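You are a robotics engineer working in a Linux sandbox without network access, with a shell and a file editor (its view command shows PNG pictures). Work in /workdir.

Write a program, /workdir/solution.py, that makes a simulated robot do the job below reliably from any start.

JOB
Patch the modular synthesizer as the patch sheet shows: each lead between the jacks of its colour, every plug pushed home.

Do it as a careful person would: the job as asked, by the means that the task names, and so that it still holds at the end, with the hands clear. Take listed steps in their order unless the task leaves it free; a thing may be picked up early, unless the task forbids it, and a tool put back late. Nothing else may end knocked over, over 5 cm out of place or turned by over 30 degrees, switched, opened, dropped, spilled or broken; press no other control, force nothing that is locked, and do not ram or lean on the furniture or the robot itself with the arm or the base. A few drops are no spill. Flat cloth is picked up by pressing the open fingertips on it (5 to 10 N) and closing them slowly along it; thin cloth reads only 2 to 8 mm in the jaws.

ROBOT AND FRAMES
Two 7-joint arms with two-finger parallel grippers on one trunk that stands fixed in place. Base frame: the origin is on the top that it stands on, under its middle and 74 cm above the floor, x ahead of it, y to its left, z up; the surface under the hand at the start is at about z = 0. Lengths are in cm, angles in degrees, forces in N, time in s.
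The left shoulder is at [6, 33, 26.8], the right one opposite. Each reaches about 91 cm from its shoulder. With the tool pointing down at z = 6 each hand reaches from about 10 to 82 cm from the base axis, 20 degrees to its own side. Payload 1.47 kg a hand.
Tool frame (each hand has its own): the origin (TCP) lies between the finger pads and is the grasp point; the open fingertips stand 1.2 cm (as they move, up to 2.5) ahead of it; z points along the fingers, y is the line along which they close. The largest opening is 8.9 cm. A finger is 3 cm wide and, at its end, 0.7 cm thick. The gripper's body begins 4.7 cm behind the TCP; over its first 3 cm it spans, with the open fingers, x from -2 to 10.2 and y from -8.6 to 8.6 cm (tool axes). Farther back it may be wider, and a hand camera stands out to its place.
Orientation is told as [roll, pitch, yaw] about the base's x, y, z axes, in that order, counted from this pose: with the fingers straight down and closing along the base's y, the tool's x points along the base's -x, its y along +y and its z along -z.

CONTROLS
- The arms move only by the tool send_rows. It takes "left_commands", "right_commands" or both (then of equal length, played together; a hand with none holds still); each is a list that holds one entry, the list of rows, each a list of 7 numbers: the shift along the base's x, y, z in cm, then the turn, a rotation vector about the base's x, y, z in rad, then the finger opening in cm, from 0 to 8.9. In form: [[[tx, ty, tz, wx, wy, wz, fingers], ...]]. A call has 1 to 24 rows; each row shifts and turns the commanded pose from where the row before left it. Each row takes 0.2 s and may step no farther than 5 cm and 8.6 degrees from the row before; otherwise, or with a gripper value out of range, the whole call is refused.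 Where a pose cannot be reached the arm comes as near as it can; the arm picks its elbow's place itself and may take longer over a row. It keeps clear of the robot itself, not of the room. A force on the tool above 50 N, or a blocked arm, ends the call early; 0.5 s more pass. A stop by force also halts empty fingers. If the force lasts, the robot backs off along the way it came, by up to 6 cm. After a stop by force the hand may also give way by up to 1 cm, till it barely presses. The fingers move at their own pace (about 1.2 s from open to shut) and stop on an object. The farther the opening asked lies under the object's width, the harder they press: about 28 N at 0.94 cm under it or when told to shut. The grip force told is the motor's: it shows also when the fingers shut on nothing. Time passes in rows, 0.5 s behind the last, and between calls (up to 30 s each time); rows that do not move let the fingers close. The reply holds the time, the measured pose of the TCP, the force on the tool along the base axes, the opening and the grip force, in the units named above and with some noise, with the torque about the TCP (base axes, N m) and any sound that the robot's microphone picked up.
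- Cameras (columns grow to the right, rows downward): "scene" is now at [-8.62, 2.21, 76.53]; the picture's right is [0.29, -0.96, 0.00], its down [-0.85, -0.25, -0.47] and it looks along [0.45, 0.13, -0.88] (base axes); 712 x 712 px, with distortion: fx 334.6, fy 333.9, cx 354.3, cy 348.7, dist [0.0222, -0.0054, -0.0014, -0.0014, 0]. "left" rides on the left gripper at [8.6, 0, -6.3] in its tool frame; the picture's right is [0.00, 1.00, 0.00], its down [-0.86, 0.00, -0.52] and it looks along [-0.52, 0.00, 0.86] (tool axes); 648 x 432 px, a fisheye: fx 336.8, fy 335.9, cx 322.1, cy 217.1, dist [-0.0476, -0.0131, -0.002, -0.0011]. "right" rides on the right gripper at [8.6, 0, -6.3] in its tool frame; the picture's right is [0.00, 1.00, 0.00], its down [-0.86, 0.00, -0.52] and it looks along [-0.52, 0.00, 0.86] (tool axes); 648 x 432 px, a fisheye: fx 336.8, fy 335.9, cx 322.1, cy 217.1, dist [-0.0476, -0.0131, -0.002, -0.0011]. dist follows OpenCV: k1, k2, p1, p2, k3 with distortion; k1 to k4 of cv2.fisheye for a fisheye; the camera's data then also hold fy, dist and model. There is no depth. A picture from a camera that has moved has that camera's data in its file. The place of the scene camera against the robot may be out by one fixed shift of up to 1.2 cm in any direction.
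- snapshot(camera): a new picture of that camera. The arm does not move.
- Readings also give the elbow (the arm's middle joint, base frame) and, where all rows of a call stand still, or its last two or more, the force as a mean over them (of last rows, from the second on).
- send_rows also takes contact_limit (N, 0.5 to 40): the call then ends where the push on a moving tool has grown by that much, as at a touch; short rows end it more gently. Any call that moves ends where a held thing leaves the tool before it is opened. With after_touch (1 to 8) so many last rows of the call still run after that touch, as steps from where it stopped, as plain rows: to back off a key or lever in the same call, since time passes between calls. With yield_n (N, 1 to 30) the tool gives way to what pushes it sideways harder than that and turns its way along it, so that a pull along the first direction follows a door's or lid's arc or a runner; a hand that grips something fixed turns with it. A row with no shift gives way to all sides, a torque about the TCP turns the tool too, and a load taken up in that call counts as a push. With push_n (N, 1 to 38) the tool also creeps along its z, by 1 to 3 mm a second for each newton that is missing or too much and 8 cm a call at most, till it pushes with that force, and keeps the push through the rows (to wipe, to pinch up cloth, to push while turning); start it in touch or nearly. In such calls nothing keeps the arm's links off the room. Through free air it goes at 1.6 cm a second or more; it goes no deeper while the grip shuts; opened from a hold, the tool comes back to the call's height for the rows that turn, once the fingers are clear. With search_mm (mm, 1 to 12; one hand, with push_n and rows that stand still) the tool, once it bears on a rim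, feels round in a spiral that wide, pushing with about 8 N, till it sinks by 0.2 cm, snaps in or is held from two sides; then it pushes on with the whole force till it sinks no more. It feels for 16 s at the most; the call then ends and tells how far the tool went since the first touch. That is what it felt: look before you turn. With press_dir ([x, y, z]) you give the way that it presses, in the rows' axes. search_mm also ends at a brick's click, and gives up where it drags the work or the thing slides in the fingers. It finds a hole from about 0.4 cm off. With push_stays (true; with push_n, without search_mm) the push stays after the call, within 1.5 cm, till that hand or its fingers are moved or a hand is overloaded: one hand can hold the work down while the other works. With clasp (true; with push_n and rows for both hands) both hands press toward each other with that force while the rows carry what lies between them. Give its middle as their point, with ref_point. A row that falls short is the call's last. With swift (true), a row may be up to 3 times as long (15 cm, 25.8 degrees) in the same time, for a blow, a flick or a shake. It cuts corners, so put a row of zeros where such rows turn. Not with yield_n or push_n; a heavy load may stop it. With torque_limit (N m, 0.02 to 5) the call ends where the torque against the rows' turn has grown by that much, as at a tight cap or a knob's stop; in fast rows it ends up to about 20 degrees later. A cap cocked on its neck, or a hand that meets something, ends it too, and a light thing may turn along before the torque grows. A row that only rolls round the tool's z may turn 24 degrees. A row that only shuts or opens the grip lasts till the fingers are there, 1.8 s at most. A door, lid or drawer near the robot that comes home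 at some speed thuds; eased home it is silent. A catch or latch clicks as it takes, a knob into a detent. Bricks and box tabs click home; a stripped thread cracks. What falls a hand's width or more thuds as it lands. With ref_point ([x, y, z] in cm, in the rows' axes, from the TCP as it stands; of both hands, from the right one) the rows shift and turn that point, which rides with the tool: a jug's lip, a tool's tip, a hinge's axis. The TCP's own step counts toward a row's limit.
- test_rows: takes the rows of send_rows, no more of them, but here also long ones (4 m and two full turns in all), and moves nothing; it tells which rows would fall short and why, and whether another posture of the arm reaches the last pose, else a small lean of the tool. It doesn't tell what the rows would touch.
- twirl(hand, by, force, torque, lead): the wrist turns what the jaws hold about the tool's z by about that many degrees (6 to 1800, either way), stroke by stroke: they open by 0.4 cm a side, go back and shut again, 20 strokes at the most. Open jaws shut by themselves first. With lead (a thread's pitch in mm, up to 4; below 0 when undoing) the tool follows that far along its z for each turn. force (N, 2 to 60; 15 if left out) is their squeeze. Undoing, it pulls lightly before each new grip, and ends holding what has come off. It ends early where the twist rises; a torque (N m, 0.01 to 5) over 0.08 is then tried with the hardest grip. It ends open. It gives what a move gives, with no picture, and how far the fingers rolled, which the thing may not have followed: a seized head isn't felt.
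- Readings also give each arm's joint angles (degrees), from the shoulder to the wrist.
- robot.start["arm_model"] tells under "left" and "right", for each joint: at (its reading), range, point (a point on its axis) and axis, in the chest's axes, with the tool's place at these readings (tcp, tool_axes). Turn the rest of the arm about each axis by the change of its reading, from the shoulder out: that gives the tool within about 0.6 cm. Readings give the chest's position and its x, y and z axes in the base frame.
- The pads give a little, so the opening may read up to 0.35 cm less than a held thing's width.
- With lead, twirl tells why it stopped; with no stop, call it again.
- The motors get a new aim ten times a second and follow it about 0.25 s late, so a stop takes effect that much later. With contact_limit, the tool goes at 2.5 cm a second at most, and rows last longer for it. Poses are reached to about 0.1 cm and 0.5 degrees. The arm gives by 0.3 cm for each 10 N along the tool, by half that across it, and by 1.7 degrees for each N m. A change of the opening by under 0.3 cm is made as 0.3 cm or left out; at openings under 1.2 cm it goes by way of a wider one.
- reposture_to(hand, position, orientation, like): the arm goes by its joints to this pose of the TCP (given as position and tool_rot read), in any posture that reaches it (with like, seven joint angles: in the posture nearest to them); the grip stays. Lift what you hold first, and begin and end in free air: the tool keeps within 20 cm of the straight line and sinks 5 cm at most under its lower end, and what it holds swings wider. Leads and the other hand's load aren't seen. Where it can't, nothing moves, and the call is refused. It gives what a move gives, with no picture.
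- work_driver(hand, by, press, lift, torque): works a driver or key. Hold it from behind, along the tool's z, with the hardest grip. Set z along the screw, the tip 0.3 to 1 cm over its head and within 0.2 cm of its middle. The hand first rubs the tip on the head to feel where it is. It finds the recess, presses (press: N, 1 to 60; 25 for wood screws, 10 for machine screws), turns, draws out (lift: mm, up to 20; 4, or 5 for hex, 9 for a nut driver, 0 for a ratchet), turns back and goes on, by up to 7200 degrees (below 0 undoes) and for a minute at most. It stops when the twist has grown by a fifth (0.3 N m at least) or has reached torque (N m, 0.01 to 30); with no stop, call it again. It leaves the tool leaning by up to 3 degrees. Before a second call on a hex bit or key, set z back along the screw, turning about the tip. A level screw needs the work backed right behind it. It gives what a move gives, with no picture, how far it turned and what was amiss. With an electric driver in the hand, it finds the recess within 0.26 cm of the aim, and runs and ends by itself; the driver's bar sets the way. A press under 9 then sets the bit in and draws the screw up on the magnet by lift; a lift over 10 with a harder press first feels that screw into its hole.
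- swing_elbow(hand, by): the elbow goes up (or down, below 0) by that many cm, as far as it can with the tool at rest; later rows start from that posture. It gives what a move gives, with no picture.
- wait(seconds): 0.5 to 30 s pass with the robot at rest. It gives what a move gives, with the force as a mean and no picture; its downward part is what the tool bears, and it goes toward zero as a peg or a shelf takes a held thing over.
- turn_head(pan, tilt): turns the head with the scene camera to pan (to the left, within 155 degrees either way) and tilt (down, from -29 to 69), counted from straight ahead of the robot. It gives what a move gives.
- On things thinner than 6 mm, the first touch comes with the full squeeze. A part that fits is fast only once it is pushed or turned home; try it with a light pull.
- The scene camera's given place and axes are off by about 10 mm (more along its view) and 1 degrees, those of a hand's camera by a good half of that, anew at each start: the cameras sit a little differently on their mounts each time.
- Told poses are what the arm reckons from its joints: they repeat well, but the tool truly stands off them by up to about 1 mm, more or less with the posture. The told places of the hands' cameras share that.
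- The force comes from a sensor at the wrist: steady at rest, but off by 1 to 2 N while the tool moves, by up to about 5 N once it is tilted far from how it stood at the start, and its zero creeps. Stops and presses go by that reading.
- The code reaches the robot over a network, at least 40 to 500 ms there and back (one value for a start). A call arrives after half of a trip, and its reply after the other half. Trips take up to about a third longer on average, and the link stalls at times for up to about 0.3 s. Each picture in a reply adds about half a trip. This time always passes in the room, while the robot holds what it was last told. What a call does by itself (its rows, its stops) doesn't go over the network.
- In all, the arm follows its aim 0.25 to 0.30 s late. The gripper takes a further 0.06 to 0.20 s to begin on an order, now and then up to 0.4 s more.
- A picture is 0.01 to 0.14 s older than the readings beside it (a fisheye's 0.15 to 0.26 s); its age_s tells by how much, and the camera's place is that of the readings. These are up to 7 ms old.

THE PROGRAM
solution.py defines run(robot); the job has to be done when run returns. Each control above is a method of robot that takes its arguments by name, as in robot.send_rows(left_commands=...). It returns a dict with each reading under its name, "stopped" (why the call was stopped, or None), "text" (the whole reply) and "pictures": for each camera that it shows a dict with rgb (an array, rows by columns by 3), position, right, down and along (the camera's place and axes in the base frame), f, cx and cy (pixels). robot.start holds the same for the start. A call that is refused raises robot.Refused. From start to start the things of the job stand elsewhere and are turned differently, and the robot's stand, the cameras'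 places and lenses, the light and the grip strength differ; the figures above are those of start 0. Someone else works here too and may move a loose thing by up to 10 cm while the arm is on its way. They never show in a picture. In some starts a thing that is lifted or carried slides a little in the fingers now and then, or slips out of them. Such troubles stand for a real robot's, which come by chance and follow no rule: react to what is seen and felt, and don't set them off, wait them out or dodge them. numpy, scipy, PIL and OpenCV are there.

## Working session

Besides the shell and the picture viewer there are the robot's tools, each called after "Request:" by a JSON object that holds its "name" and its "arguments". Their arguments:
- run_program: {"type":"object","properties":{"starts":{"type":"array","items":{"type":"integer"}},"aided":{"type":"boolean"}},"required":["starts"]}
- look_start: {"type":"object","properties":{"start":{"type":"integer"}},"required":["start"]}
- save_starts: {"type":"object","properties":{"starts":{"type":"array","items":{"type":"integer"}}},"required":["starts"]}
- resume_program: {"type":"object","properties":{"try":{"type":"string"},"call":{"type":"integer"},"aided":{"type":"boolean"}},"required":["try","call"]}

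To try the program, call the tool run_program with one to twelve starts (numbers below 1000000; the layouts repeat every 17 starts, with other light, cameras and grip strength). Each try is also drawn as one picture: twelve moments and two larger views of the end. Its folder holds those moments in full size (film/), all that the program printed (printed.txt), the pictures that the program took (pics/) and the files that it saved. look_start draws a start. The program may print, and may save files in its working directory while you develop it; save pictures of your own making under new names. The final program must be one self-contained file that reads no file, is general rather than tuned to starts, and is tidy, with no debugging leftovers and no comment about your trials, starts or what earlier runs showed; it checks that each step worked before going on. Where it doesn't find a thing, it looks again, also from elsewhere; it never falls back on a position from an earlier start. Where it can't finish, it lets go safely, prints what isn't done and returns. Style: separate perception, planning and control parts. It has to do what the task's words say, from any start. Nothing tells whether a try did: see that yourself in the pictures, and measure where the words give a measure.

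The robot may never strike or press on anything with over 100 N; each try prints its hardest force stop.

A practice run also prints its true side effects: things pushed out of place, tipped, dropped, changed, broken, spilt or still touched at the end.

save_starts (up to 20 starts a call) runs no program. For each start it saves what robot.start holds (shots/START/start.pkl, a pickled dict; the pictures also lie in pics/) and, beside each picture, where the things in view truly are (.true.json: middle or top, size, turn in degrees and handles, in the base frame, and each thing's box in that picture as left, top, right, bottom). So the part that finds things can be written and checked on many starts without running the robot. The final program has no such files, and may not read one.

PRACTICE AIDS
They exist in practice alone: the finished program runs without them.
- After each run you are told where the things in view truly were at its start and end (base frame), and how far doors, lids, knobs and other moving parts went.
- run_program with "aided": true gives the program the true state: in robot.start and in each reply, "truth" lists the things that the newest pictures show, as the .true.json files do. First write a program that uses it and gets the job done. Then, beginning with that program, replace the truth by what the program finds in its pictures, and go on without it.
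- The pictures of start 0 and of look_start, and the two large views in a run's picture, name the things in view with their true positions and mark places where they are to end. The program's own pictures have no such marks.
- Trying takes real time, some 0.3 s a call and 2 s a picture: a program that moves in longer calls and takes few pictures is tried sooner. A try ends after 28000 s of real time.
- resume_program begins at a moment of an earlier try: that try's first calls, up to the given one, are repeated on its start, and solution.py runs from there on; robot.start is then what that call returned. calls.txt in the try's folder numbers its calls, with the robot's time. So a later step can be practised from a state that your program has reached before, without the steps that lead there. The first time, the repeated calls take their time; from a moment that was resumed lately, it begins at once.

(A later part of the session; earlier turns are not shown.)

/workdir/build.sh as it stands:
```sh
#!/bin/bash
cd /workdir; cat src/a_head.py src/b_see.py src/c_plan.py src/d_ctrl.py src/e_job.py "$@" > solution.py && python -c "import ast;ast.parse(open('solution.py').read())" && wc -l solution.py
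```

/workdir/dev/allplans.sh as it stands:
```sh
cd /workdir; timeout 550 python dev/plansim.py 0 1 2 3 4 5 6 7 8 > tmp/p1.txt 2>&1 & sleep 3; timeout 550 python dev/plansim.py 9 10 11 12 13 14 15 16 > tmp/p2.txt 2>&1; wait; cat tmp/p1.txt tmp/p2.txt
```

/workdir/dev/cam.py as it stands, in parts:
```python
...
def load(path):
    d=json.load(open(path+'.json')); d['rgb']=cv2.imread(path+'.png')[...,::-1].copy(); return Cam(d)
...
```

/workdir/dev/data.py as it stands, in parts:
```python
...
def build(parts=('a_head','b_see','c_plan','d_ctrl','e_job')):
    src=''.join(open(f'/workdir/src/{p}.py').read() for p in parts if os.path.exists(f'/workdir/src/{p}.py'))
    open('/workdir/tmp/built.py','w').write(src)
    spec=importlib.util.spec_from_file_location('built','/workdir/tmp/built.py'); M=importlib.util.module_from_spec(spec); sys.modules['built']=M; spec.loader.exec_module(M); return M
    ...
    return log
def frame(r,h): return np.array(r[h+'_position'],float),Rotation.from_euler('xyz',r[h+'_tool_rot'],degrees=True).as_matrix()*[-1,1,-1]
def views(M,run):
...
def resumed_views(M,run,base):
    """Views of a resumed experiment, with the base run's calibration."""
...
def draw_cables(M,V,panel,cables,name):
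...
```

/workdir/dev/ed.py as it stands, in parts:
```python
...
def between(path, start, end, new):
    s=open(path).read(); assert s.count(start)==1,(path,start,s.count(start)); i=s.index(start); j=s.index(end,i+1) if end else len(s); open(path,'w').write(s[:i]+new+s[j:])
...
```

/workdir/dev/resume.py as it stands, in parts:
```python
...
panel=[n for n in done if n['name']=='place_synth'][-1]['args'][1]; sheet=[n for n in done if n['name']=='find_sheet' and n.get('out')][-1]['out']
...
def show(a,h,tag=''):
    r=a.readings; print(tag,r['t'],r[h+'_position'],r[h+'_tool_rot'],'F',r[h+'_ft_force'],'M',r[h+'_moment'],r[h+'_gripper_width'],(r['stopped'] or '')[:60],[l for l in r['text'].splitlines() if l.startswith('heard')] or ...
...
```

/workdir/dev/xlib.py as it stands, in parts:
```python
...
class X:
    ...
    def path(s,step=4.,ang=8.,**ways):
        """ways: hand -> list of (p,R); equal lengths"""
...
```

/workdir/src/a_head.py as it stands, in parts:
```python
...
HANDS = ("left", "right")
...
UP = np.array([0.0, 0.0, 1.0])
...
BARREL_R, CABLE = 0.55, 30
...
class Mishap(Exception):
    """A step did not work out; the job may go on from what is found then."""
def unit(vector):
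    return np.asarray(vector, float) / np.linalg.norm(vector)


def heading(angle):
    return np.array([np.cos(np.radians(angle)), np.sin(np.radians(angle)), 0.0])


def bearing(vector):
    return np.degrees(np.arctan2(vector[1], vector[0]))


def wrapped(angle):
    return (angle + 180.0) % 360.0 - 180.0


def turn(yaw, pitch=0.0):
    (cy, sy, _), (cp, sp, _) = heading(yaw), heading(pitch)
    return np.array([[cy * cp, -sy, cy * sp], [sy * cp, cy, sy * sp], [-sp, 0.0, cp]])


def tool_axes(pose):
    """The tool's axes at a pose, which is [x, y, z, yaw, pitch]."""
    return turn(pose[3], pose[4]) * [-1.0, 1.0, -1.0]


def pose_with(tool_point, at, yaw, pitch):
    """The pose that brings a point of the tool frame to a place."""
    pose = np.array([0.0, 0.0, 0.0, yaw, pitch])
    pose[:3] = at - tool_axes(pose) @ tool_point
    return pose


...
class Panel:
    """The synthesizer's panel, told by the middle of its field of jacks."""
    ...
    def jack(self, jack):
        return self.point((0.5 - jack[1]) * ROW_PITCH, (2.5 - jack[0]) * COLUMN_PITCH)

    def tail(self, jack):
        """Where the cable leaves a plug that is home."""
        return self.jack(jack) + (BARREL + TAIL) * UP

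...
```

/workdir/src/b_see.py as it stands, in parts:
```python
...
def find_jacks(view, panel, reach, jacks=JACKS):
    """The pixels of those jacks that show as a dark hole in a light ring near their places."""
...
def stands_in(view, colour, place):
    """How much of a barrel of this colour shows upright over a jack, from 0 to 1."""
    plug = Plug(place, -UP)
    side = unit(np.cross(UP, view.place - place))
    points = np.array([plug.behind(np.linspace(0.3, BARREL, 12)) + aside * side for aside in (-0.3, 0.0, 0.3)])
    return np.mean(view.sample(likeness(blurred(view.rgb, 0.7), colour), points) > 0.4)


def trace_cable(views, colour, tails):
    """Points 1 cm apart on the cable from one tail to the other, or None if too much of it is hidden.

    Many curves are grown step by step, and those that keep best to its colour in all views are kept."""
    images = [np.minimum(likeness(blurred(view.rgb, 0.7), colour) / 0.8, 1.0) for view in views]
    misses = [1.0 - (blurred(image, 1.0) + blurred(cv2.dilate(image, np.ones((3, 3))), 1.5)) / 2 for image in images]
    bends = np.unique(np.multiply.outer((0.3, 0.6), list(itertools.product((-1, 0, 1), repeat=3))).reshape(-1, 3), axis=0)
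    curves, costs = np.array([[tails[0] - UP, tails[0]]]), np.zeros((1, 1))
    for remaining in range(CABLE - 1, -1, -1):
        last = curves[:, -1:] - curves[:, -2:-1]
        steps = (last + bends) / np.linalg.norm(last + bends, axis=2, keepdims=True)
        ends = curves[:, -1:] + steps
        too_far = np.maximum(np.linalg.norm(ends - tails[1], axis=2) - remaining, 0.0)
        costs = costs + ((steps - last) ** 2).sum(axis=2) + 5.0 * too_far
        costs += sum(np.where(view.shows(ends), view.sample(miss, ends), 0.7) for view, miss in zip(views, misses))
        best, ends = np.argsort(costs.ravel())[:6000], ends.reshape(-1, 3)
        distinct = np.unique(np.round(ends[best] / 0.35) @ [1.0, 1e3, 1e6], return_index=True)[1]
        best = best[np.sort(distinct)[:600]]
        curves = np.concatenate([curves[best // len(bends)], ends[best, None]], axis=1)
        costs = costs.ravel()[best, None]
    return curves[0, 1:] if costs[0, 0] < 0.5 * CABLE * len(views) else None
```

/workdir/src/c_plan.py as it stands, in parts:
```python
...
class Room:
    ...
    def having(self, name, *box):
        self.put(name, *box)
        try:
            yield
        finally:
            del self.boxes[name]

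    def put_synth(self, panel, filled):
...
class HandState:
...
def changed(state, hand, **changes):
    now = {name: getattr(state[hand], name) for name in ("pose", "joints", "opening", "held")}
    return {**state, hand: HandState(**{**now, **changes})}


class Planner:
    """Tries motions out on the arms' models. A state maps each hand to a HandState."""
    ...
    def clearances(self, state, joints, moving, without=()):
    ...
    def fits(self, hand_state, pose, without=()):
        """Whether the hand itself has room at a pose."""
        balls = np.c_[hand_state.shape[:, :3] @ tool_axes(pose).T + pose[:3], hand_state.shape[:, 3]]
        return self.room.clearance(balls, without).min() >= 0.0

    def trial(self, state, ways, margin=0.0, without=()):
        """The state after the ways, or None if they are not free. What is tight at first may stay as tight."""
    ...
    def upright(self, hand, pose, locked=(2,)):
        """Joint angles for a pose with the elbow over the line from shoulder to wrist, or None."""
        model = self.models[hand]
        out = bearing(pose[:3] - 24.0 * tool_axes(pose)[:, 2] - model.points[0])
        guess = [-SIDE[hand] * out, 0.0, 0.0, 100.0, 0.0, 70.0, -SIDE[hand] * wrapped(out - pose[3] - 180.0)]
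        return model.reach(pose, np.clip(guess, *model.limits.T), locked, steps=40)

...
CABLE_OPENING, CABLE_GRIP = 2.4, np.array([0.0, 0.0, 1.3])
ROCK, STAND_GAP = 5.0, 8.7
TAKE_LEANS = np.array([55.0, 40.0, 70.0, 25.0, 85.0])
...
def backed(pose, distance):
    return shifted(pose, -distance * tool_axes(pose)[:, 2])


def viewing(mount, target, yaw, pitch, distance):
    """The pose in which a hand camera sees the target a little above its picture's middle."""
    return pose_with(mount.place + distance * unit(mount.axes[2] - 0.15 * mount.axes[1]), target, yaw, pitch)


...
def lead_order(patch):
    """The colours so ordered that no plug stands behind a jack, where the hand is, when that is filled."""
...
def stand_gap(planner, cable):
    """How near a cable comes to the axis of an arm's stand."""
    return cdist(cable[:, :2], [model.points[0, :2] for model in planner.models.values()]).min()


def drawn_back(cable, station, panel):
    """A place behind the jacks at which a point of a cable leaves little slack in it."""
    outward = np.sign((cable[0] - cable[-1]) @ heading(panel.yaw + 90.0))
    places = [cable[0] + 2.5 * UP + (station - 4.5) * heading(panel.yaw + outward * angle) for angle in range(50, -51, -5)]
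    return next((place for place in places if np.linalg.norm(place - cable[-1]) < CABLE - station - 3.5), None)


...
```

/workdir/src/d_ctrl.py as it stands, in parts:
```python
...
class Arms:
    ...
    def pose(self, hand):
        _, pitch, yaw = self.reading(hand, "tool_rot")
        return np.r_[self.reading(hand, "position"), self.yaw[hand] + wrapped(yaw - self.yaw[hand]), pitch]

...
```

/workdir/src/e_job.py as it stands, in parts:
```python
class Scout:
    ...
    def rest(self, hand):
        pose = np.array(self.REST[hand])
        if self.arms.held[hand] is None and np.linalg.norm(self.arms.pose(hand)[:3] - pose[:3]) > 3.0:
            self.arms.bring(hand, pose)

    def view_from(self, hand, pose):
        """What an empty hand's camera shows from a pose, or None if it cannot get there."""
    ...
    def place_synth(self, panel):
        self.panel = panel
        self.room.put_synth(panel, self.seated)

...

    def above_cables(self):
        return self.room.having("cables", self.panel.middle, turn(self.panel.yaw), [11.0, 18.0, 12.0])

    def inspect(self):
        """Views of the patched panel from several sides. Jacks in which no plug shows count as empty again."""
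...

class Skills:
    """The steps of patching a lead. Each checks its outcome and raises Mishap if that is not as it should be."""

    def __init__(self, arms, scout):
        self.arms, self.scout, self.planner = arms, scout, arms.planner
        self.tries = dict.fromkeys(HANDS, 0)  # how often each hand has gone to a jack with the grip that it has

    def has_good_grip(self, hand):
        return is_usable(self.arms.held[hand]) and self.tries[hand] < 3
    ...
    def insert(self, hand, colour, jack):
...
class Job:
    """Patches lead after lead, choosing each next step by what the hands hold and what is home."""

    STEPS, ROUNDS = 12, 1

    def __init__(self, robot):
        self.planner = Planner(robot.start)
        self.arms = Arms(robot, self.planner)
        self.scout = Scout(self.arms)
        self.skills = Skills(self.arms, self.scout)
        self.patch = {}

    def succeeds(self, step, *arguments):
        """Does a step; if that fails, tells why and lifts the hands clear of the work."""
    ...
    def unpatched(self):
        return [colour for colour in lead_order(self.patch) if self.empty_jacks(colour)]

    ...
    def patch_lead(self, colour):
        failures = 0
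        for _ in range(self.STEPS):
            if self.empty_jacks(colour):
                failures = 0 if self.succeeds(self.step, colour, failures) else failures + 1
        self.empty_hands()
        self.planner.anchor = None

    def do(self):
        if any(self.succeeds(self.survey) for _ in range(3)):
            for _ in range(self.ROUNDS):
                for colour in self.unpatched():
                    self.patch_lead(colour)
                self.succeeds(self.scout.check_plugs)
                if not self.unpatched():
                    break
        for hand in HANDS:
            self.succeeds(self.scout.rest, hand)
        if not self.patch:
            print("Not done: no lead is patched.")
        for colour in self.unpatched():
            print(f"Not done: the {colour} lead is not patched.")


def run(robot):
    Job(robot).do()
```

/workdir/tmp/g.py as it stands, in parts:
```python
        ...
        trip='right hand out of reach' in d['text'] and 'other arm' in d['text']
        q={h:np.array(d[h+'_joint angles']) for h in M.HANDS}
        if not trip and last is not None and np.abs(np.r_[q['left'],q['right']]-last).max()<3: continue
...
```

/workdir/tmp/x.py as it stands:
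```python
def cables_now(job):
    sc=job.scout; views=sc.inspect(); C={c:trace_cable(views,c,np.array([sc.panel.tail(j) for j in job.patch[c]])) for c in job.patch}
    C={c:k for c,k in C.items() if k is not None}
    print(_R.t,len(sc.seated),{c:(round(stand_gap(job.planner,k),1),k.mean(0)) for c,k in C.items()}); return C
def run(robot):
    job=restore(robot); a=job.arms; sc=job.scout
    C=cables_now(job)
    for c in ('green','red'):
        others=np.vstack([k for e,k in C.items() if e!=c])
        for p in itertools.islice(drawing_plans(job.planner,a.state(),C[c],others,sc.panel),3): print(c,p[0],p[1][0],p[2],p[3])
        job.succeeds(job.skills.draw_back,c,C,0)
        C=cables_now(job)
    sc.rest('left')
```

View /workdir/runs/022_start40/film.png

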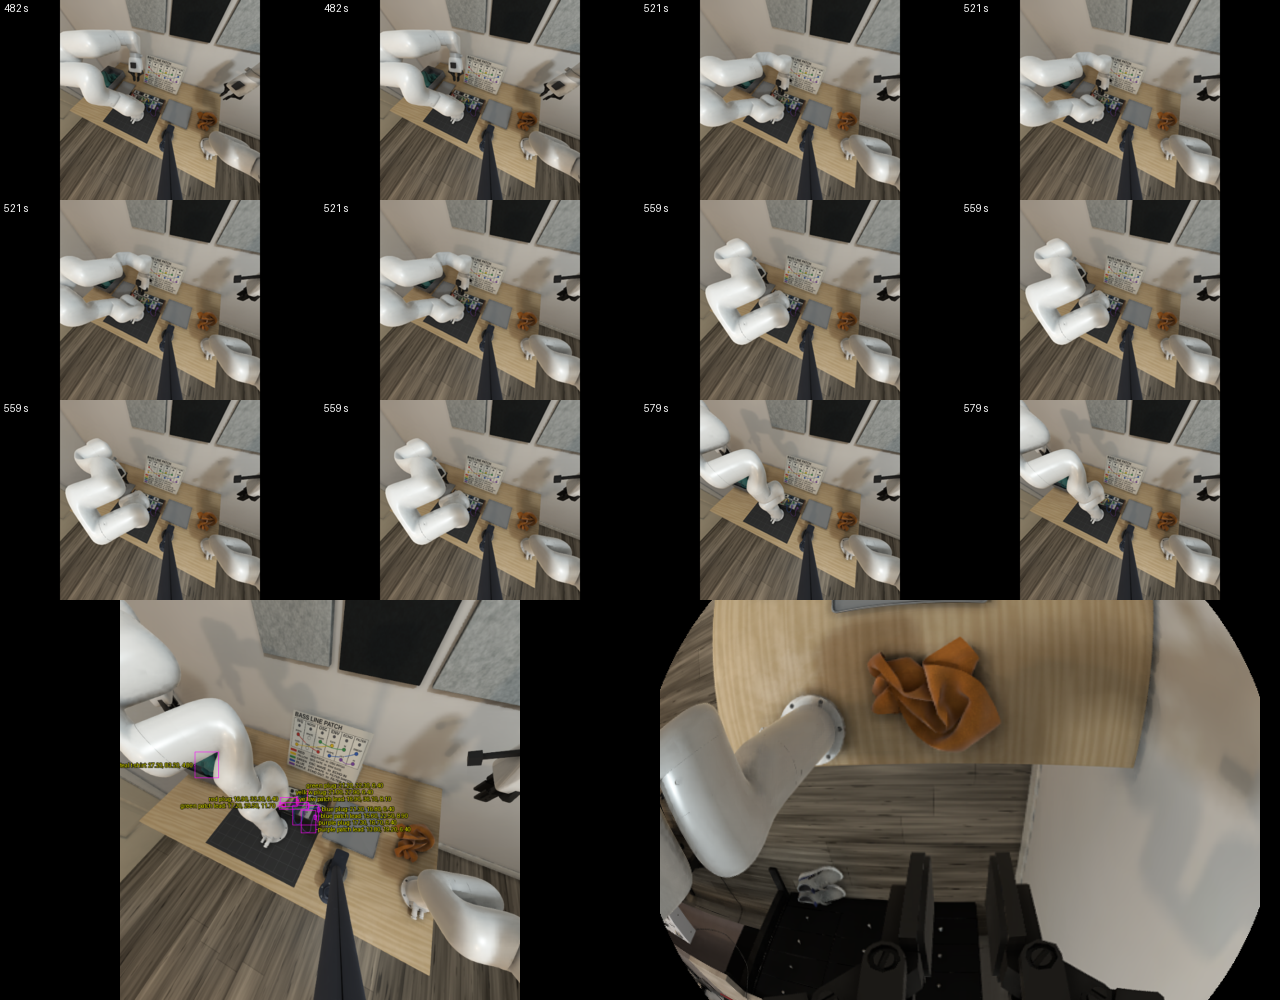

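```bash
cd /workdir; cat > tmp/t3.py <<'EOF'
import sys,time; sys.path.insert(0,'dev'); from data import *
import itertools
np.set_printoptions(precision=1,suppress=True,linewidth=220)
M=build(); V,panel=resumed_views(M,sys.argv[1],sys.argv[2]); k=int(sys.argv[3]); V=V[4*k:4*k+4]
C={c:M.trace_cable(V,c,np.array([panel.tail(x) for x in j])) for c,j in PATCH.items()}; C={c:k for c,k in C.items() if k is not None}
pickle.dump((C,panel.middle,panel.yaw),open('tmp/cables.pkl','wb'))
for c in sys.argv[4:]: print(c); print(C[c][::2].T)
draw_cables(M,V,panel,C,'tmp/m.png')
EOF
python tmp/t3.py runs/022_start40 runs/016_start40 0 green red yellow
cat > tmp/t4.py <<'EOF'
import sys,time; sys.path.insert(0,'dev'); from data import *
import itertools
np.set_printoptions(precision=1,suppress=True,linewidth=220)
M=build(); globals().update({k:v for k,v in vars(M).items() if not k.startswith('__')})
C,mid,yaw=pickle.load(open('tmp/cables.pkl','rb')); panel=Panel(mid,yaw)
log=pickle.load(open('runs/022_start40/log.pkl','rb')); st=pickle.load(open('runs/016_start40/log.pkl','rb'))[0][2]; r=log[13][2]
P=Planner(st); P.room.put_synth(panel,[j for js in PATCH.values() for j in js])
def hs(h):
    _,p,y=r[h+'_tool_rot']; return HandState(np.r_[r[h+'_position'],y,p],np.array(r[h+'_joint angles']),2.4,None)
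state={h:hs(h) for h in HANDS}
for c in ('green','red'):
  others=np.vstack([k for e,k in C.items() if e!=c])
  for e,cable in enumerate((C[c],C[c][::-1])):
    for s in range(7,14):
        out=[]
        for pitch in (-10,-25,-40,-55):
            place,way=cable[s],unit(cable[s+2]-cable[s-2]); pose=pose_with(CABLE_GRIP,place,bearing(way),pitch)
            swept=(np.abs((others-pose[:3])@tool_axes(pose)-[0,0,-1.])<[1.7,CABLE_OPENING/2+0.4,3.6]).all(1).sum()
            res=''
            for h in HANDS:
                j=P.upright(h,pose,())
                res+=' %s:%s'%(h[0],'--' if j is None else '%.1f'%P.clearances(state,{**{g:state[g].joints for g in HANDS},h:j},[h]).min())
            out.append('sw%d%s'%(swept,res))
        print(c,e,s,place,way,drawn_back(cable,s,panel),' | '.join(out))
EOF
python tmp/t4.py
```

```text
green
[[20.9 20.9 19.4 17.6 15.7 13.8 13.2 13.2 13.8 14.6 15.3 16.  17.2 18.6 20.4 21.3]
 [33.4 33.4 33.4 34.1 34.3 34.4 33.3 31.4 29.6 28.  27.  25.7 24.4 23.  22.3 22.3]
 [ 8.9 10.9 12.  12.4 12.5 13.2 14.6 15.2 15.1 14.2 12.6 11.2 10.4 10.4 10.3  8.7]]
red
[[20.6 20.  18.1 16.3 14.4 12.7 11.  10.2  9.7 10.4 11.5 12.7 14.2 15.7 16.5 17. ]
 [44.5 44.3 43.9 43.7 43.6 44.1 43.8 42.3 40.4 39.  38.3 37.5 36.5 35.2 33.8 33.3]
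 [ 8.9 10.8 10.8  9.9  9.5  8.7  7.7  6.8  6.6  7.7  9.2 10.6 11.4 11.7 10.7  8.9]]
yellow
[[16.6 15.5 14.1 13.5 13.  13.1 14.  14.5 15.9 17.5 19.4 20.  20.2 20.3 21.  21.1]
 [44.4 44.4 44.1 42.6 40.8 38.8 37.2 35.5 34.4 34.  33.3 32.  30.8 29.6 28.  27.7]
 [ 8.9 10.3  9.   7.9  7.4  7.7  8.4  7.6  6.9  5.8  5.5  6.8  8.4  9.9 10.7  8.9]]
green 0 7 [16.6 34.2 12.2] [-1.   0.2  0.2] [22.5 35.3 11.4] sw2 l:-0.7 r:-1.7 | sw2 l:1.3 r:-5.5 | sw3 l:1.2 r:-8.2 | sw3 l:1.0 r:-6.1
green 0 8 [15.7 34.3 12.5] [-1.   0.1  0.2] [23.1 36.1 11.4] sw3 l:-1.7 r:-2.7 | sw4 l:1.3 r:-5.0 | sw3 l:1.5 r:-7.8 | sw3 l:1.3 r:--
green 0 9 [14.7 34.5 12.8] [-0.9 -0.1  0.4] [23.7 36.9 11.4] sw3 l:-2.6 r:-3.6 | sw2 l:0.4 r:-4.0 | sw2 l:0.8 r:-- | sw2 l:0.8 r:--
green 0 10 [13.8 34.4 13.2] [-0.7 -0.3  0.6] [24.3 37.7 11.4] sw0 l:-3.6 r:-4.6 | sw0 l:-0.6 r:-- | sw0 l:-0.3 r:-- | sw0 l:-0.3 r:--
green 0 11 [13.2 34.  13.8] [-0.5 -0.6  0.6] [26.7 36.3 11.4] sw0 l:-3.9 r:-- | sw0 l:-1.9 r:-- | sw0 l:-1.4 r:-- | sw0 l:-1.3 r:--
green 0 12 [13.2 33.3 14.6] [-0.2 -0.8  0.6] [28.4 34.2 11.4] sw0 l:-4.5 r:-- | sw0 l:-3.1 r:-- | sw0 l:-2.1 r:-- | sw0 l:-1.3 r:--
green 0 13 [13.2 32.4 15. ] [ 0.  -0.9  0.4] [29.3 32.1 11.4] sw0 l:-5.6 r:-6.7 | sw0 l:-4.8 r:-- | sw0 l:-4.3 r:-- | sw0 l:-3.8 r:--
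green 1 7 [16.5 25.  10.8] [-0.6  0.7  0.4] [23.  20.4 11.2] sw2 l:0.5 r:0.5 | sw2 l:0.8 r:-1.9 | sw0 l:0.7 r:-0.7 | sw0 l:0.2 r:0.3
green 1 8 [16.  25.7 11.2] [-0.5  0.7  0.6] [23.6 19.7 11.2] sw2 l:0.8 r:0.2 | sw2 l:0.8 r:-1.2 | sw2 l:0.6 r:-0.8 | sw2 l:-0.2 r:-0.1
green 1 9 [15.7 26.4 11.9] [-0.4  0.6  0.7] [24.3 18.9 11.2] sw0 l:0.4 r:-0.6 | sw0 l:1.0 r:-0.5 | sw2 l:0.8 r:-0.4 | sw2 l:-1.2 r:-1.2
green 1 10 [15.3 27.  12.6] [-0.4  0.6  0.7] [25.  18.2 11.2] sw0 l:-0.4 r:-1.4 | sw0 l:1.7 r:-0.1 | sw0 l:1.5 r:-0.7 | sw0 l:-1.1 r:-1.1
green 1 11 [15.  27.4 13.5] [-0.4  0.6  0.7] [27.3 19.7 11.2] sw0 l:-1.0 r:-2.0 | sw0 l:1.8 r:0.4 | sw0 l:2.1 r:-1.5 | sw0 l:-0.3 r:-0.3
green 1 12 [14.6 28.  14.2] [-0.4  0.7  0.6] [28.8 21.9 11.2] sw0 l:-1.7 r:-2.7 | sw0 l:0.9 r:-0.1 | sw0 l:1.3 r:-0.9 | sw0 l:0.4 r:0.5
green 1 13 [14.1 28.7 14.7] [-0.4  0.8  0.4] [29.6 24.  11.2] sw0 l:-2.4 r:-3.4 | sw0 l:0.1 r:-0.9 | sw0 l:0.7 r:-0.6 | sw0 l:0.8 r:-0.2
red 0 7 [15.3 43.6  9.9] [-1.  -0.  -0.3] [22.2 46.4 11.4] sw5 l:-0.1 r:-- | sw4 l:-0.1 r:-- | sw4 l:-0.1 r:-- | sw4 l:-1.0 r:--
red 0 8 [14.4 43.6  9.5] [-0.9  0.1 -0.3] [22.8 47.2 11.4] sw3 l:-0.1 r:-- | sw4 l:0.0 r:-- | sw4 l:-0.2 r:-- | sw5 l:-0.4 r:--
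red 0 9 [13.5 43.7  9.1] [-0.9  0.1 -0.4] [23.4 48.  11.4] sw5 l:0.7 r:-- | sw5 l:0.4 r:-- | sw6 l:0.2 r:-- | sw6 l:-0.5 r:--
red 0 10 [12.7 44.1  8.7] [-0.9  0.1 -0.5] [25.5 47.  11.4] sw4 l:1.4 r:-- | sw4 l:1.3 r:-- | sw5 l:0.7 r:-- | sw6 l:-1.2 r:--
red 0 11 [11.8 44.1  8.2] [-0.8 -0.2 -0.5] [27.1 44.7 11.4] sw0 l:1.9 r:-- | sw1 l:1.9 r:-- | sw4 l:0.7 r:-- | sw5 l:-1.3 r:--
red 0 12 [11.  43.8  7.7] [-0.7 -0.5 -0.5] [27.7 42.1 11.4] sw0 l:1.7 r:-- | sw0 l:1.5 r:-- | sw1 l:0.6 r:-- | sw1 l:-0.4 r:--
red 0 13 [10.5 43.2  7.2] [-0.5 -0.7 -0.4] [28.1 40.4 11.4] sw0 l:0.7 r:-- | sw0 l:1.3 r:-- | sw0 l:0.1 r:-- | sw0 l:-1.0 r:--
red 1 7 [13.4 36.9 11.1] [-0.7  0.5 -0.5] [18.6 31.4 11.4] sw0 l:-2.5 r:-3.5 | sw1 l:-1.1 r:-2.1 | sw2 l:-0.1 r:-4.6 | sw3 l:-0.0 r:-6.3
red 1 8 [12.7 37.5 10.6] [-0.7  0.5 -0.6] [19.3 30.7 11.4] sw0 l:-- r:-4.1 | sw0 l:-1.7 r:-2.8 | sw1 l:-0.8 r:-3.7 | sw3 l:-0.3 r:-5.8
red 1 9 [12.1 37.9  9.9] [-0.6  0.4 -0.7] [20.  29.9 11.4] sw0 l:-- r:-4.6 | sw0 l:-2.6 r:-3.7 | sw1 l:-1.8 r:-3.5 | sw2 l:-0.9 r:-4.9
red 1 10 [11.5 38.3  9.2] [-0.6  0.4 -0.7] [20.6 29.2 11.4] sw1 l:-- r:-5.3 | sw1 l:-3.3 r:-4.3 | sw1 l:-2.3 r:-3.4 | sw0 l:-1.3 r:-5.4
red 1 11 [11.  38.7  8.4] [-0.5  0.4 -0.7] [22.4 29.7 11.4] sw0 l:-- r:-6.2 | sw0 l:-4.2 r:-5.2 | sw0 l:-3.1 r:-4.1 | sw2 l:-2.0 r:-5.1
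red 1 12 [10.4 39.   7.7] [-0.5  0.6 -0.7] [24.1 30.9 11.4] sw0 l:-- r:-6.9 | sw0 l:-- r:-6.7 | sw0 l:-4.7 r:-5.8 | sw1 l:-3.8 r:-4.8
red 1 13 [ 9.9 39.5  7. ] [-0.3  0.8 -0.5] [25.4 32.8 11.4] sw0 l:-- r:-6.7 | sw0 l:-- r:-6.4 | sw0 l:-5.6 r:-6.6 | sw0 l:-6.3 r:-7.4
```

```bash
cd /workdir; cat > tmp/e.py <<'EOF'
import sys; sys.path.insert(0,'dev'); from ed import *
between(C,'def drawn_back(',None,'''def drawing_arc(cable, station, panel):
    """Places that take a point of a cable over the line between its tails and behind it, with some slack left."""
    span, along = np.linalg.norm(cable[-1] - cable[0]), unit(cable[-1] - cable[0])
    near, far = station - 4.0, CABLE - station - 4.0
    aside = max(0.0, (span ** 2 + near ** 2 - far ** 2) / (2 * span))
    back = np.cross(UP, along) * np.sign(np.cross(UP, along) @ heading(panel.yaw))
    return [cable[0] + aside * along + np.sqrt(max(near ** 2 - aside ** 2, 0.0)) * (cos * back + sin * UP)
            for cos, sin, _ in map(heading, (110.0, 70.0, 30.0))]


def drawing_plans(planner, state, cable, others, panel):
    """Ways to draw a cable back from the arm's stand: (hand, approach, pose of the grip, poses of the pull)."""
    for station, cable, pitch, hand in itertools.product(
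            (13, 12, 11, 10, 9), (cable, cable[::-1]), (-25.0, -10.0, -40.0), HANDS):
        place, way = cable[station], unit(cable[station + 2] - cable[station - 2])
        ready, pose = changed(state, hand, opening=CABLE_OPENING), pose_with(CABLE_GRIP, place, bearing(way), pitch)
        swept = np.abs((others - pose[:3]) @ tool_axes(pose) - [0.0, 0.0, -1.0]) < [1.7, CABLE_OPENING / 2 + 0.4, 3.6]
        if abs(way[2]) > 0.75 or swept.all(axis=1).any():
            continue
        swing = wrapped(bearing(cable[-1] - cable[0]) - pose[3])
        pull = [pose_with(CABLE_GRIP, point, pose[3] + swing * share, pitch)
                for point, share in zip(drawing_arc(cable, station, panel), (0.4, 0.7, 1.0))]

        def goes_on(after):
            rounds = [0.0, 0.0, 0.0, after[hand].pose[3] - pose[3], 0.0]
            return planner.trial(after, {hand: [each + rounds for each in (pose, *pull, backed(pull[-1], 6.0))]})

        approach = planner.fits(ready[hand], pose) and planner.approach(ready, hand, backed(pose, 7.0), goes_on)
        if approach:
            yield hand, approach, pose, pull

''')
EOF
python tmp/e.py; python - <<'EOF'
s=open('/workdir/tmp/t4.py').read(); s=s[:s.index("for c in ('green','red')")]+'''
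for c in ('green','red','yellow','blue'):
  others=np.vstack([k for e,k in C.items() if e!=c]); t=time.time()
  for p in itertools.islice(drawing_plans(P,state,C[c],others,panel),3): print(c,p[0],p[1][0],p[2],p[3],'%.1fs'%(time.time()-t))
'''
open('/workdir/tmp/t5.py','w').write(s)
EOF
python tmp/t5.py; sed -i '/drawing_plans/d;/others=/d' tmp/x.py; python dev/resume.py runs/016_start40 302 tmp/x.py
```

```text
green left None [ 14.4  28.2  15.9 117.6 -25. ] [array([ 18.4,  23.2,  18.2, 107.4, -25. ]), array([ 24.4,  23.4,  18.2,  99.7, -25. ]), array([ 28.9,  23.6,  14.3,  92.1, -25. ])] 0.9s
green left None [ 14.5  28.   15.7 117.6 -40. ] [array([ 18.5,  23. ,  18. , 107.4, -40. ]), array([ 24.4,  23.2,  18. ,  99.7, -40. ]), array([ 29. ,  23.3,  14.1,  92.1, -40. ])] 1.7s
green left None [ 14.8  27.5  15.3 118.5 -25. ] [array([ 18.7,  21.7,  17.4, 108. , -25. ]), array([ 24.1,  21.9,  17.4, 100. , -25. ]), array([ 28.3,  22. ,  13.9,  92.1, -25. ])] 3.3s
red left None [  10.8   43.6    8.4 -126.7  -25. ] [array([  17.4,   43.9,   18.3, -119.2,  -25. ]), array([  23. ,   42. ,   18.3, -113.6,  -25. ]), array([  27.3,   40.6,   14.4, -108. ,  -25. ])] 0.1s
red left None [  10.6   43.3    8.5 -126.7  -10. ] [array([  17.2,   43.6,   18.4, -119.2,  -10. ]), array([  22.9,   41.7,   18.4, -113.6,  -10. ]), array([  27.2,   40.3,   14.6, -108. ,  -10. ])] 0.6s
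red left None [  10.9   43.8    8.2 -126.7  -40. ] [array([  17.5,   44.1,   18.1, -119.2,  -40. ]), array([  23.1,   42.3,   18.1, -113.6,  -40. ]), array([  27.4,   40.9,   14.3, -108. ,  -40. ])] 0.7s
yellow left None [ 13.   40.3   8.7 -85.8 -25. ] [array([ 15.2,  43.5,  14.7, -81.4, -25. ]), array([ 18.4,  44.4,  14.7, -78.1, -25. ]), array([ 20.8,  45.1,  12.5, -74.8, -25. ])] 0.2s
yellow left None [ 13.   40.6   8.6 -85.8 -40. ] [array([ 15.1,  43.8,  14.5, -81.4, -40. ]), array([ 18.3,  44.7,  14.5, -78.1, -40. ]), array([ 20.7,  45.3,  12.3, -74.8, -40. ])] 0.4s
blue left None [  14.5   21.7   10.  -159.9  -25. ] [array([  19.3,   15.9,   17.5, -195.3,  -25. ]), array([  24.2,   17.7,   17.5, -221.9,  -25. ]), array([  27.9,   19. ,   14. , -248.5,  -25. ])] 0.2s
blue left None [  14.2   21.6   10.1 -159.9  -10. ] [array([  18.9,   16. ,   17.6, -195.3,  -10. ]), array([  24. ,   17.9,   17.6, -221.9,  -10. ]), array([  27.8,   19.3,   14.1, -248.5,  -10. ])] 0.3s
blue left None [  14.7   21.8    9.8 -159.9  -40. ] [array([  19.5,   15.8,   17.3, -195.3,  -40. ]), array([  24.4,   17.5,   17.3, -221.9,  -40. ]), array([  28. ,   18.8,   13.8, -248.5,  -40. ])] 0.8s
```

Request:
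{"name": "resume_program", "arguments": {"try": "016_start40", "call": 302, "aided": true}}

```text
start 40: the program ran to its end; ended at 593 s after 53 calls; force stops 0; side effects: none; picture: runs/023_start40/film.png
truly, at the start (base frame, cm): red patch lead middle [27.0, 65.7, 0.8]; red plug middle [17.2, 67.4, 1.1], turned -88.0 degrees; red plug middle [17.3, 63.4, 1.1], turned -88.0 degrees; yellow patch lead middle [27.2, 57.8, 0.8]; yellow plug middle [17.4, 59.4, 1.1], turned -88.0 degrees; yellow plug middle [17.6, 55.4, 1.1], turned -88.0 degrees; green patch lead middle [25.4, 6.5, 0.8]; green plug middle [15.6, 8.5, 1.1], turned -90.0 degrees; green plug middle [15.6, 4.5, 1.1], turned -90.0 degrees; blue patch lead middle [25.4, -1.5, 0.8]; blue plug middle [15.6, 0.5, 1.1], turned -90.0 degrees; blue plug middle [15.6, -3.5, 1.1], turned -90.0 degrees; purple patch lead middle [25.4, -9.5, 0.8]; purple plug middle [15.6, -7.5, 1.1], turned -90.0 degrees; purple plug middle [15.6, -11.5, 1.1], turned -90.0 degrees; teal t-shirt middle [27.2, 83.2, 4.8], its own corners (two of the hem, then the upper outer ends) [[28.1, 73.8, 0.7], [25.3, 84.2, 0.6], [40.2, 75.1, 1.6], [21.3, 76.3, 0.5]], the middle of its top edge [30.5, 94.2, 0.9], 12% lying open
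truly, at the end (base frame, cm): red patch lead middle [22.8, 40.2, 13.2]; red plug middle [17.0, 33.4, 6.4], turned -20.0 degrees; red plug middle [20.7, 44.5, 6.5], turned 107.0 degrees; yellow patch lead middle [16.8, 36.2, 8.1]; yellow plug middle [16.7, 44.4, 6.5], turned 105.0 degrees; yellow plug middle [21.1, 27.9, 6.4], turned -96.0 degrees; green patch lead middle [23.6, 26.8, 12.6]; green plug middle [20.9, 33.4, 6.5], turned -99.0 degrees; green plug middle [21.2, 22.3, 6.4], turned 76.0 degrees; blue patch lead middle [15.6, 22.5, 8.9]; blue plug middle [21.3, 16.8, 6.4], turned 76.0 degrees; blue plug middle [17.1, 27.8, 6.4], turned -176.0 degrees; purple patch lead middle [13.8, 19.2, 6.4]; purple plug middle [17.3, 16.7, 6.4], turned 78.0 degrees; purple plug middle [17.2, 22.2, 6.4], turned -176.0 degrees; teal t-shirt middle [27.2, 83.2, 4.8], its own corners (two of the hem, then the upper outer ends) [[28.1, 73.8, 0.7], [25.3, 84.2, 0.6], [40.2, 75.1, 1.6], [21.3, 76.3, 0.5]], the middle of its top edge [30.5, 94.2, 0.9], 12% lying open
500.4 10 {'red': (np.float64(7.5), array([14.22, 40.33,  9.35])), 'yellow': (np.float64(8.5), array([16.89, 36.01,  8.02])), 'green': (np.float64(7.1), array([16.83, 29.44, 12.14])), 'blue': (np.float64(10.5), array([15.38, 22.5 ,  8.65]))}
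540.7 10 {'red': (np.float64(7.5), array([14.27, 40.3 ,  9.35])), 'yellow': (np.float64(8.5), array([16.81, 36.09,  8.1 ])), 'green': (np.float64(14.9), array([23.59, 26.84, 12.55])), 'blue': (np.float64(10.3), array([15.32, 22.42,  8.59]))}
582.7 10 {'red': (np.float64(11.0), array([22.61, 40.14, 13.13])), 'yellow': (np.float64(8.5), array([16.83, 36.01,  8.04])), 'green': (np.float64(14.9), array([23.69, 26.84, 12.58])), 'blue': (np.float64(10.2), array([15.49, 22.43,  8.75]))}
cpu 27.7 t 592.6
```

```bash
cd /workdir; cat > tmp/e.py <<'EOF'
import sys; sys.path.insert(0,'dev'); from ed import *
sub(C,'ROCK, STAND_GAP = 5.0, 8.7','ROCK, STAND_GAP = 5.0, 8.3')
sub(C,'''    for station, cable, pitch, hand in itertools.product(
            (13, 12, 11, 10, 9), (cable, cable[::-1]), (-25.0, -10.0, -40.0), HANDS):''','''    for crowd, station, cable, pitch, hand in itertools.product(
            ((0,), (1, 2, 3)), (13, 12, 11, 10, 9), (cable, cable[::-1]), (-25.0, -10.0, -40.0), HANDS):''')
sub(C,'if abs(way[2]) > 0.75 or swept.all(axis=1).any():','if abs(way[2]) > 0.75 or swept.all(axis=1).sum() not in crowd:')
between(E_,'    def above_cables(self):','class Skills:','''    def inspect(self, patch):
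        """Looks the panel over from several sides, and gives the cables that show. Notes jacks that are empty again."""
        self.rest("right")
        panel, mount = self.panel, self.arms.mounts["left"]
        with self.room.having("cables", panel.middle, turn(panel.yaw), [11.0, 18.0, 12.0]):
            views = [self.view_from("left", viewing(mount, panel.point(-1.0, left, 3.0), *angles, 30.0))
                     for left, *angles in self.INSPECTIONS]
        views = list(filter(None, views))
        if len(views) < 3:
            raise Mishap("the panel could not be looked over")
        self.seated = {jack: colour for jack, colour in self.seated.items() if not is_empty(views, panel, jack, colour)}
        self.place_synth(panel)
        cables = {colour: trace_cable(views, colour, np.array([panel.tail(jack) for jack in jacks]))
                  for colour, jacks in patch.items() if all(jack in self.seated for jack in jacks)}
        return {colour: cable for colour, cable in cables.items() if cable is not None}


''')
sub(B,'def trace_cable(','''def is_empty(views, panel, jack, colour):
    """Whether a jack's hole shows and its plug does not."""
    return (all(stands_in(view, colour, panel.jack(jack)) < 0.5 for view in views)
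            and any(find_jacks(view, panel, 0.5, [jack]) for view in views))


def trace_cable(''')
between(E_,'    def do(self):','def run(robot):','''    def look_over(self):
        """Checks the plugs, and lays back the cables that lean on the robot, the uppermost first."""
        tries = dict.fromkeys(self.patch, 0)
        for remaining in range(self.DRAWS, -1, -1):
            cables = self.scout.inspect(self.patch)
            self.leaning = [colour for colour in lead_order(self.patch)[::-1]
                            if colour in cables and stand_gap(self.planner, cables[colour]) < STAND_GAP]
            if not (self.leaning and remaining):
                return
            colour = min(self.leaning, key=tries.get)
            self.succeeds(self.skills.draw_back, colour, cables, tries[colour])
            tries[colour] += 1

    def do(self):
        if any(self.succeeds(self.survey) for _ in range(3)):
            for _ in range(self.ROUNDS):
                for colour in self.unpatched():
                    self.patch_lead(colour)
                if self.succeeds(self.look_over) and not self.unpatched():
                    break
        for hand in HANDS:
            self.succeeds(self.scout.rest, hand)
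        if not self.patch:
            print("Not done: no lead is patched.")
        for colour in self.unpatched():
            print(f"Not done: the {colour} lead is not patched.")
        for colour in self.leaning:
            print(f"Not done: the {colour} cable still leans on the robot.")


''')
sub(E_,'STEPS, ROUNDS = 12, 1','STEPS, ROUNDS, DRAWS = 12, 1, 6')
sub(E_,'        self.patch = {}\n','        self.patch, self.leaning = {}, []\n')
EOF
python tmp/e.py; cat dev/plansim.py dev/fake.py
```

```text
"""Runs the job on a kinematic stand-in with perfect perception, to check the planning."""
import sys,time,pickle,glob,json; sys.path.insert(0,'/workdir/dev')
from data import *
from fake import Fake
M=build(); np.set_printoptions(precision=1,suppress=True,linewidth=200)
LAY=[(20.7,57.5,19.4,-1.9),(16.6,67.4,14.6,7.5),(15.6,67.5,12.7,8.2),(27.8,62.5,25.7,3.5),(15.7,57.5,15.1,-1.6),(15.7,62.5,15.7,3.5),(17.2,67.4,15.7,8.5),(19.8,62.5,20.7,3.5),(20.7,62.5,20.7,3.5),(25.7,62.5,26.1,2.4),(25.7,67.5,25.7,8.5),(20.9,67.3,20.2,7.8),(20.7,57.5,21.4,-2.2),(15.7,62.5,15.7,3.5),(20.6,67.5,20.6,8.5),(20.6,62.5,21.3,2.4),(20.7,62.5,22.5,2.5)]
PATCH={'red':[(0,0),(2,1)],'yellow':[(0,1),(3,0)],'green':[(2,0),(4,0)],'blue':[(3,1),(5,0)],'purple':[(4,1),(5,1)]}
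class W(Fake):
    def send_rows(s,**kw):
        h=[h for h in M.HANDS if h+'_commands' in kw][0]; rows=kw[h+'_commands'][0]; stop=None
        if 'contact_limit' in kw:
            for r in rows:
                now=Fake.send_rows(s,**{h+'_commands':[[r]]}); s.t-=0.75; p,R=frame(now,h)
                if min((p+R@c)[2] for c in(M.HEEL,M.TOE))<0.55: stop='touch'; break
                if s.arms.held[h]:
                    tip=s.arms.held[h].in_base(p,R).tip; hole=min(np.linalg.norm((s.scout.panel.jack(j)-tip)[:2]) for j in M.JACKS)<0.3
                    if tip[2]<(4.9 if hole else 5.38): stop='touch'; break
            s.t+=0.75
        else: now=Fake.send_rows(s,**kw)
        for g in M.HANDS:
            if g+'_commands' in kw: now[g+'_gripper_width']=max(1.13,kw[g+'_commands'][0][-1][6])
            now[g+'_ft_force']=[0,0,0]
        now['stopped']=stop
        if s.arms.held[h] and s.arms.plug(h).tip[2]<3.95 and abs(s.arms.plug(h).way[2])>0.9: now['text']='heard: snap'
        s.q.append((now['left_joint angles'],now['right_joint angles']))
        return now
def trial(k,seed=0,strict=True):
    rng=np.random.default_rng(k+100*seed); lx,ly,rx,ry=LAY[k]
    st=pickle.load(open(f'/workdir/shots/{k}/start.pkl','rb')); f=W(M,st); f.q=[]
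    panel=M.Panel([max(17.5,min(lx,rx)+3.5+rng.uniform(-1.5,2)),ly-35.5+rng.uniform(-1,1),5.3],rng.uniform(-6,6))
    sheet=M.Sheet([panel.middle[0]+2.6+rng.uniform(17,22),panel.middle[1]+rng.uniform(-8,0),0],rng.uniform(-5,5))
    P=lambda x,y:M.Plug([x-1.1,y,1.05],-M.heading(rng.uniform(-6,6)))
    lying={'red':[P(lx,ly),P(lx,ly-4)],'yellow':[P(lx,ly-8),P(lx,ly-12)],'green':[P(rx,ry),P(rx,ry-4)],'blue':[P(rx,ry-8),P(rx,ry-12)],'purple':[P(rx,ry-16),P(rx,ry-20)]}
    M.find_panel=lambda v:panel; M.fit_panel=lambda v,p,m,jacks,least:(panel,m); M.find_sheet=lambda v,p:sheet; M.read_patch=lambda v,s:PATCH
    M.neutral_gain=lambda v,p:np.ones(3)
    M.find_lying=lambda v,c,m,h,p:[q for q in lying[c] if np.abs(q.front-m)[:2].max()<h and c not in f.scout.seated.values()]
    def hanging(*a):
        h=max((h for h in M.HANDS if f.arms.held[h]),key=lambda h:f.arms.pose(h)[2]); p=f.arms.pose(h)
        return M.Plug(p[:3]+4.5*M.heading(p[3]+10)-30.4*M.UP,[0.09,0.05,-1])
    M.find_hanging=hanging; M.triangulate=hanging; M.barrel_ends=lambda *a:(0.,0.); M.modules_agree=lambda *a:True; M.stands_in=lambda *a:1.
    M.find_standing=lambda v,c,place:M.Plug(place,-M.UP)
    init=M.Scout.__init__
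    def spy(self,arms): init(self,arms); f.scout=self; f.arms=arms
    M.Scout.__init__=spy; t=time.time(); M.print=lambda *a:(a[0]=='missing' or print('   ',*a),a[0]=='missing' or strict and (_ for _ in ()).throw(KeyboardInterrupt))
    try: M.run(f); res='ok'
    except KeyboardInterrupt: res='FAILED'
    except M.Mishap as e:
        import traceback; res='MISHAP %s %s'%(e,[x.name for x in traceback.extract_tb(e.__traceback__)][2:])
    M.Scout.__init__=init
    print(k,panel.middle[:2],res,len(f.scout.seated),'t',round(f.t),'swings',getattr(f,'swings',0),'cpu',round(time.time()-t,1),flush=True)
    return f
if __name__=='__main__':
    for k in (map(int,sys.argv[1:]) if sys.argv[1:] else range(17)): trial(k)
"""A kinematic stand-in for the robot, for checking plans offline."""
import pickle, numpy as np
from scipy.spatial.transform import Rotation
class Fake:
    class Refused(Exception): pass
    def __init__(s, M, start, truth=None):
        s.M=M; s.start=start; s.now=dict(start); s.m={h:M.ArmModel(start,h) for h in M.HANDS}; s.t=0; s.truth=truth
    def send_rows(s,**kw):
        n=0
        for h in s.M.HANDS:
            rows=kw.get(h+'_commands')
            if rows is None: continue
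            rows=np.array(rows[0]); n=len(rows); assert n<=24
            q=np.array(s.now[h+'_joint angles'],float); p=np.array(s.now[h+'_position'],float)
            R=Rotation.from_euler('xyz',s.now[h+'_tool_rot'],degrees=True)
            for r in rows:
                assert np.linalg.norm(r[:3])<=5 and np.linalg.norm(r[3:6])<=0.15,r
                p=p+r[:3]; R=Rotation.from_rotvec(r[3:6])*R; e=R.as_euler('xyz',degrees=True)
                q2=s.m[h].reach(np.r_[p,e[2],e[1]],q)
                if q2 is None: print('fake: unreachable',h,p,e)
                else: q=q2
            s.now={**s.now,h+'_position':p,h+'_tool_rot':e,h+'_joint angles':q.round(1)}
        s.t+=0.2*n+0.75
        s.now.update(text='',stopped=None,t=s.t); return s.now
    def reposture_to(s,hand,position,orientation,like):
        s.t+=3; s.now={**s.now,hand+'_position':position,hand+'_tool_rot':orientation,hand+'_joint angles':np.round(like,1),'text':'','stopped':None}; return s.now
    def swing_elbow(s,hand,by):
        q=np.array(s.now[hand+'_joint angles'],float); e=s.now[hand+'_tool_rot']; pose=np.r_[s.now[hand+'_position'],e[2],e[1]]; m=s.m[hand]
        z=lambda q:m.forward(q)[2][3,2]; z0=z(q)
        for _ in range(200):
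            p,t,pts,ax=m.forward(q); n=np.linalg.svd(np.r_[np.cross(ax,p-pts).T,20*ax.T])[2][-1]
            c=[x for x in (m.reach(pose,q+2*n),m.reach(pose,q-2*n)) if x is not None]; b=max(c,key=z)
            if z(b)<=z(q) or z(q)>z0+by: break
            q=b
        s.t+=2; s.now={**s.now,hand+'_joint angles':q.round(1),'text':'','stopped':None}; s.swings=getattr(s,'swings',0)+1; return s.now
    def wait(s,seconds): s.t+=seconds+0.25; return s.now
    def snapshot(s,camera): s.t+=0.3; return {'pictures':s.start['pictures']}
    def test_rows(s,**kw): return {'text':''}
```

```bash
cd /workdir; sed -i 's/M.find_standing=lambda v,c,place:M.Plug(place,-M.UP)/M.trace_cable=lambda *a:None/' dev/plansim.py; ./build.sh dev/hook.py; (bash dev/allplans.sh > tmp/all.txt 2>&1 &)
```

```text
1873 solution.py
```

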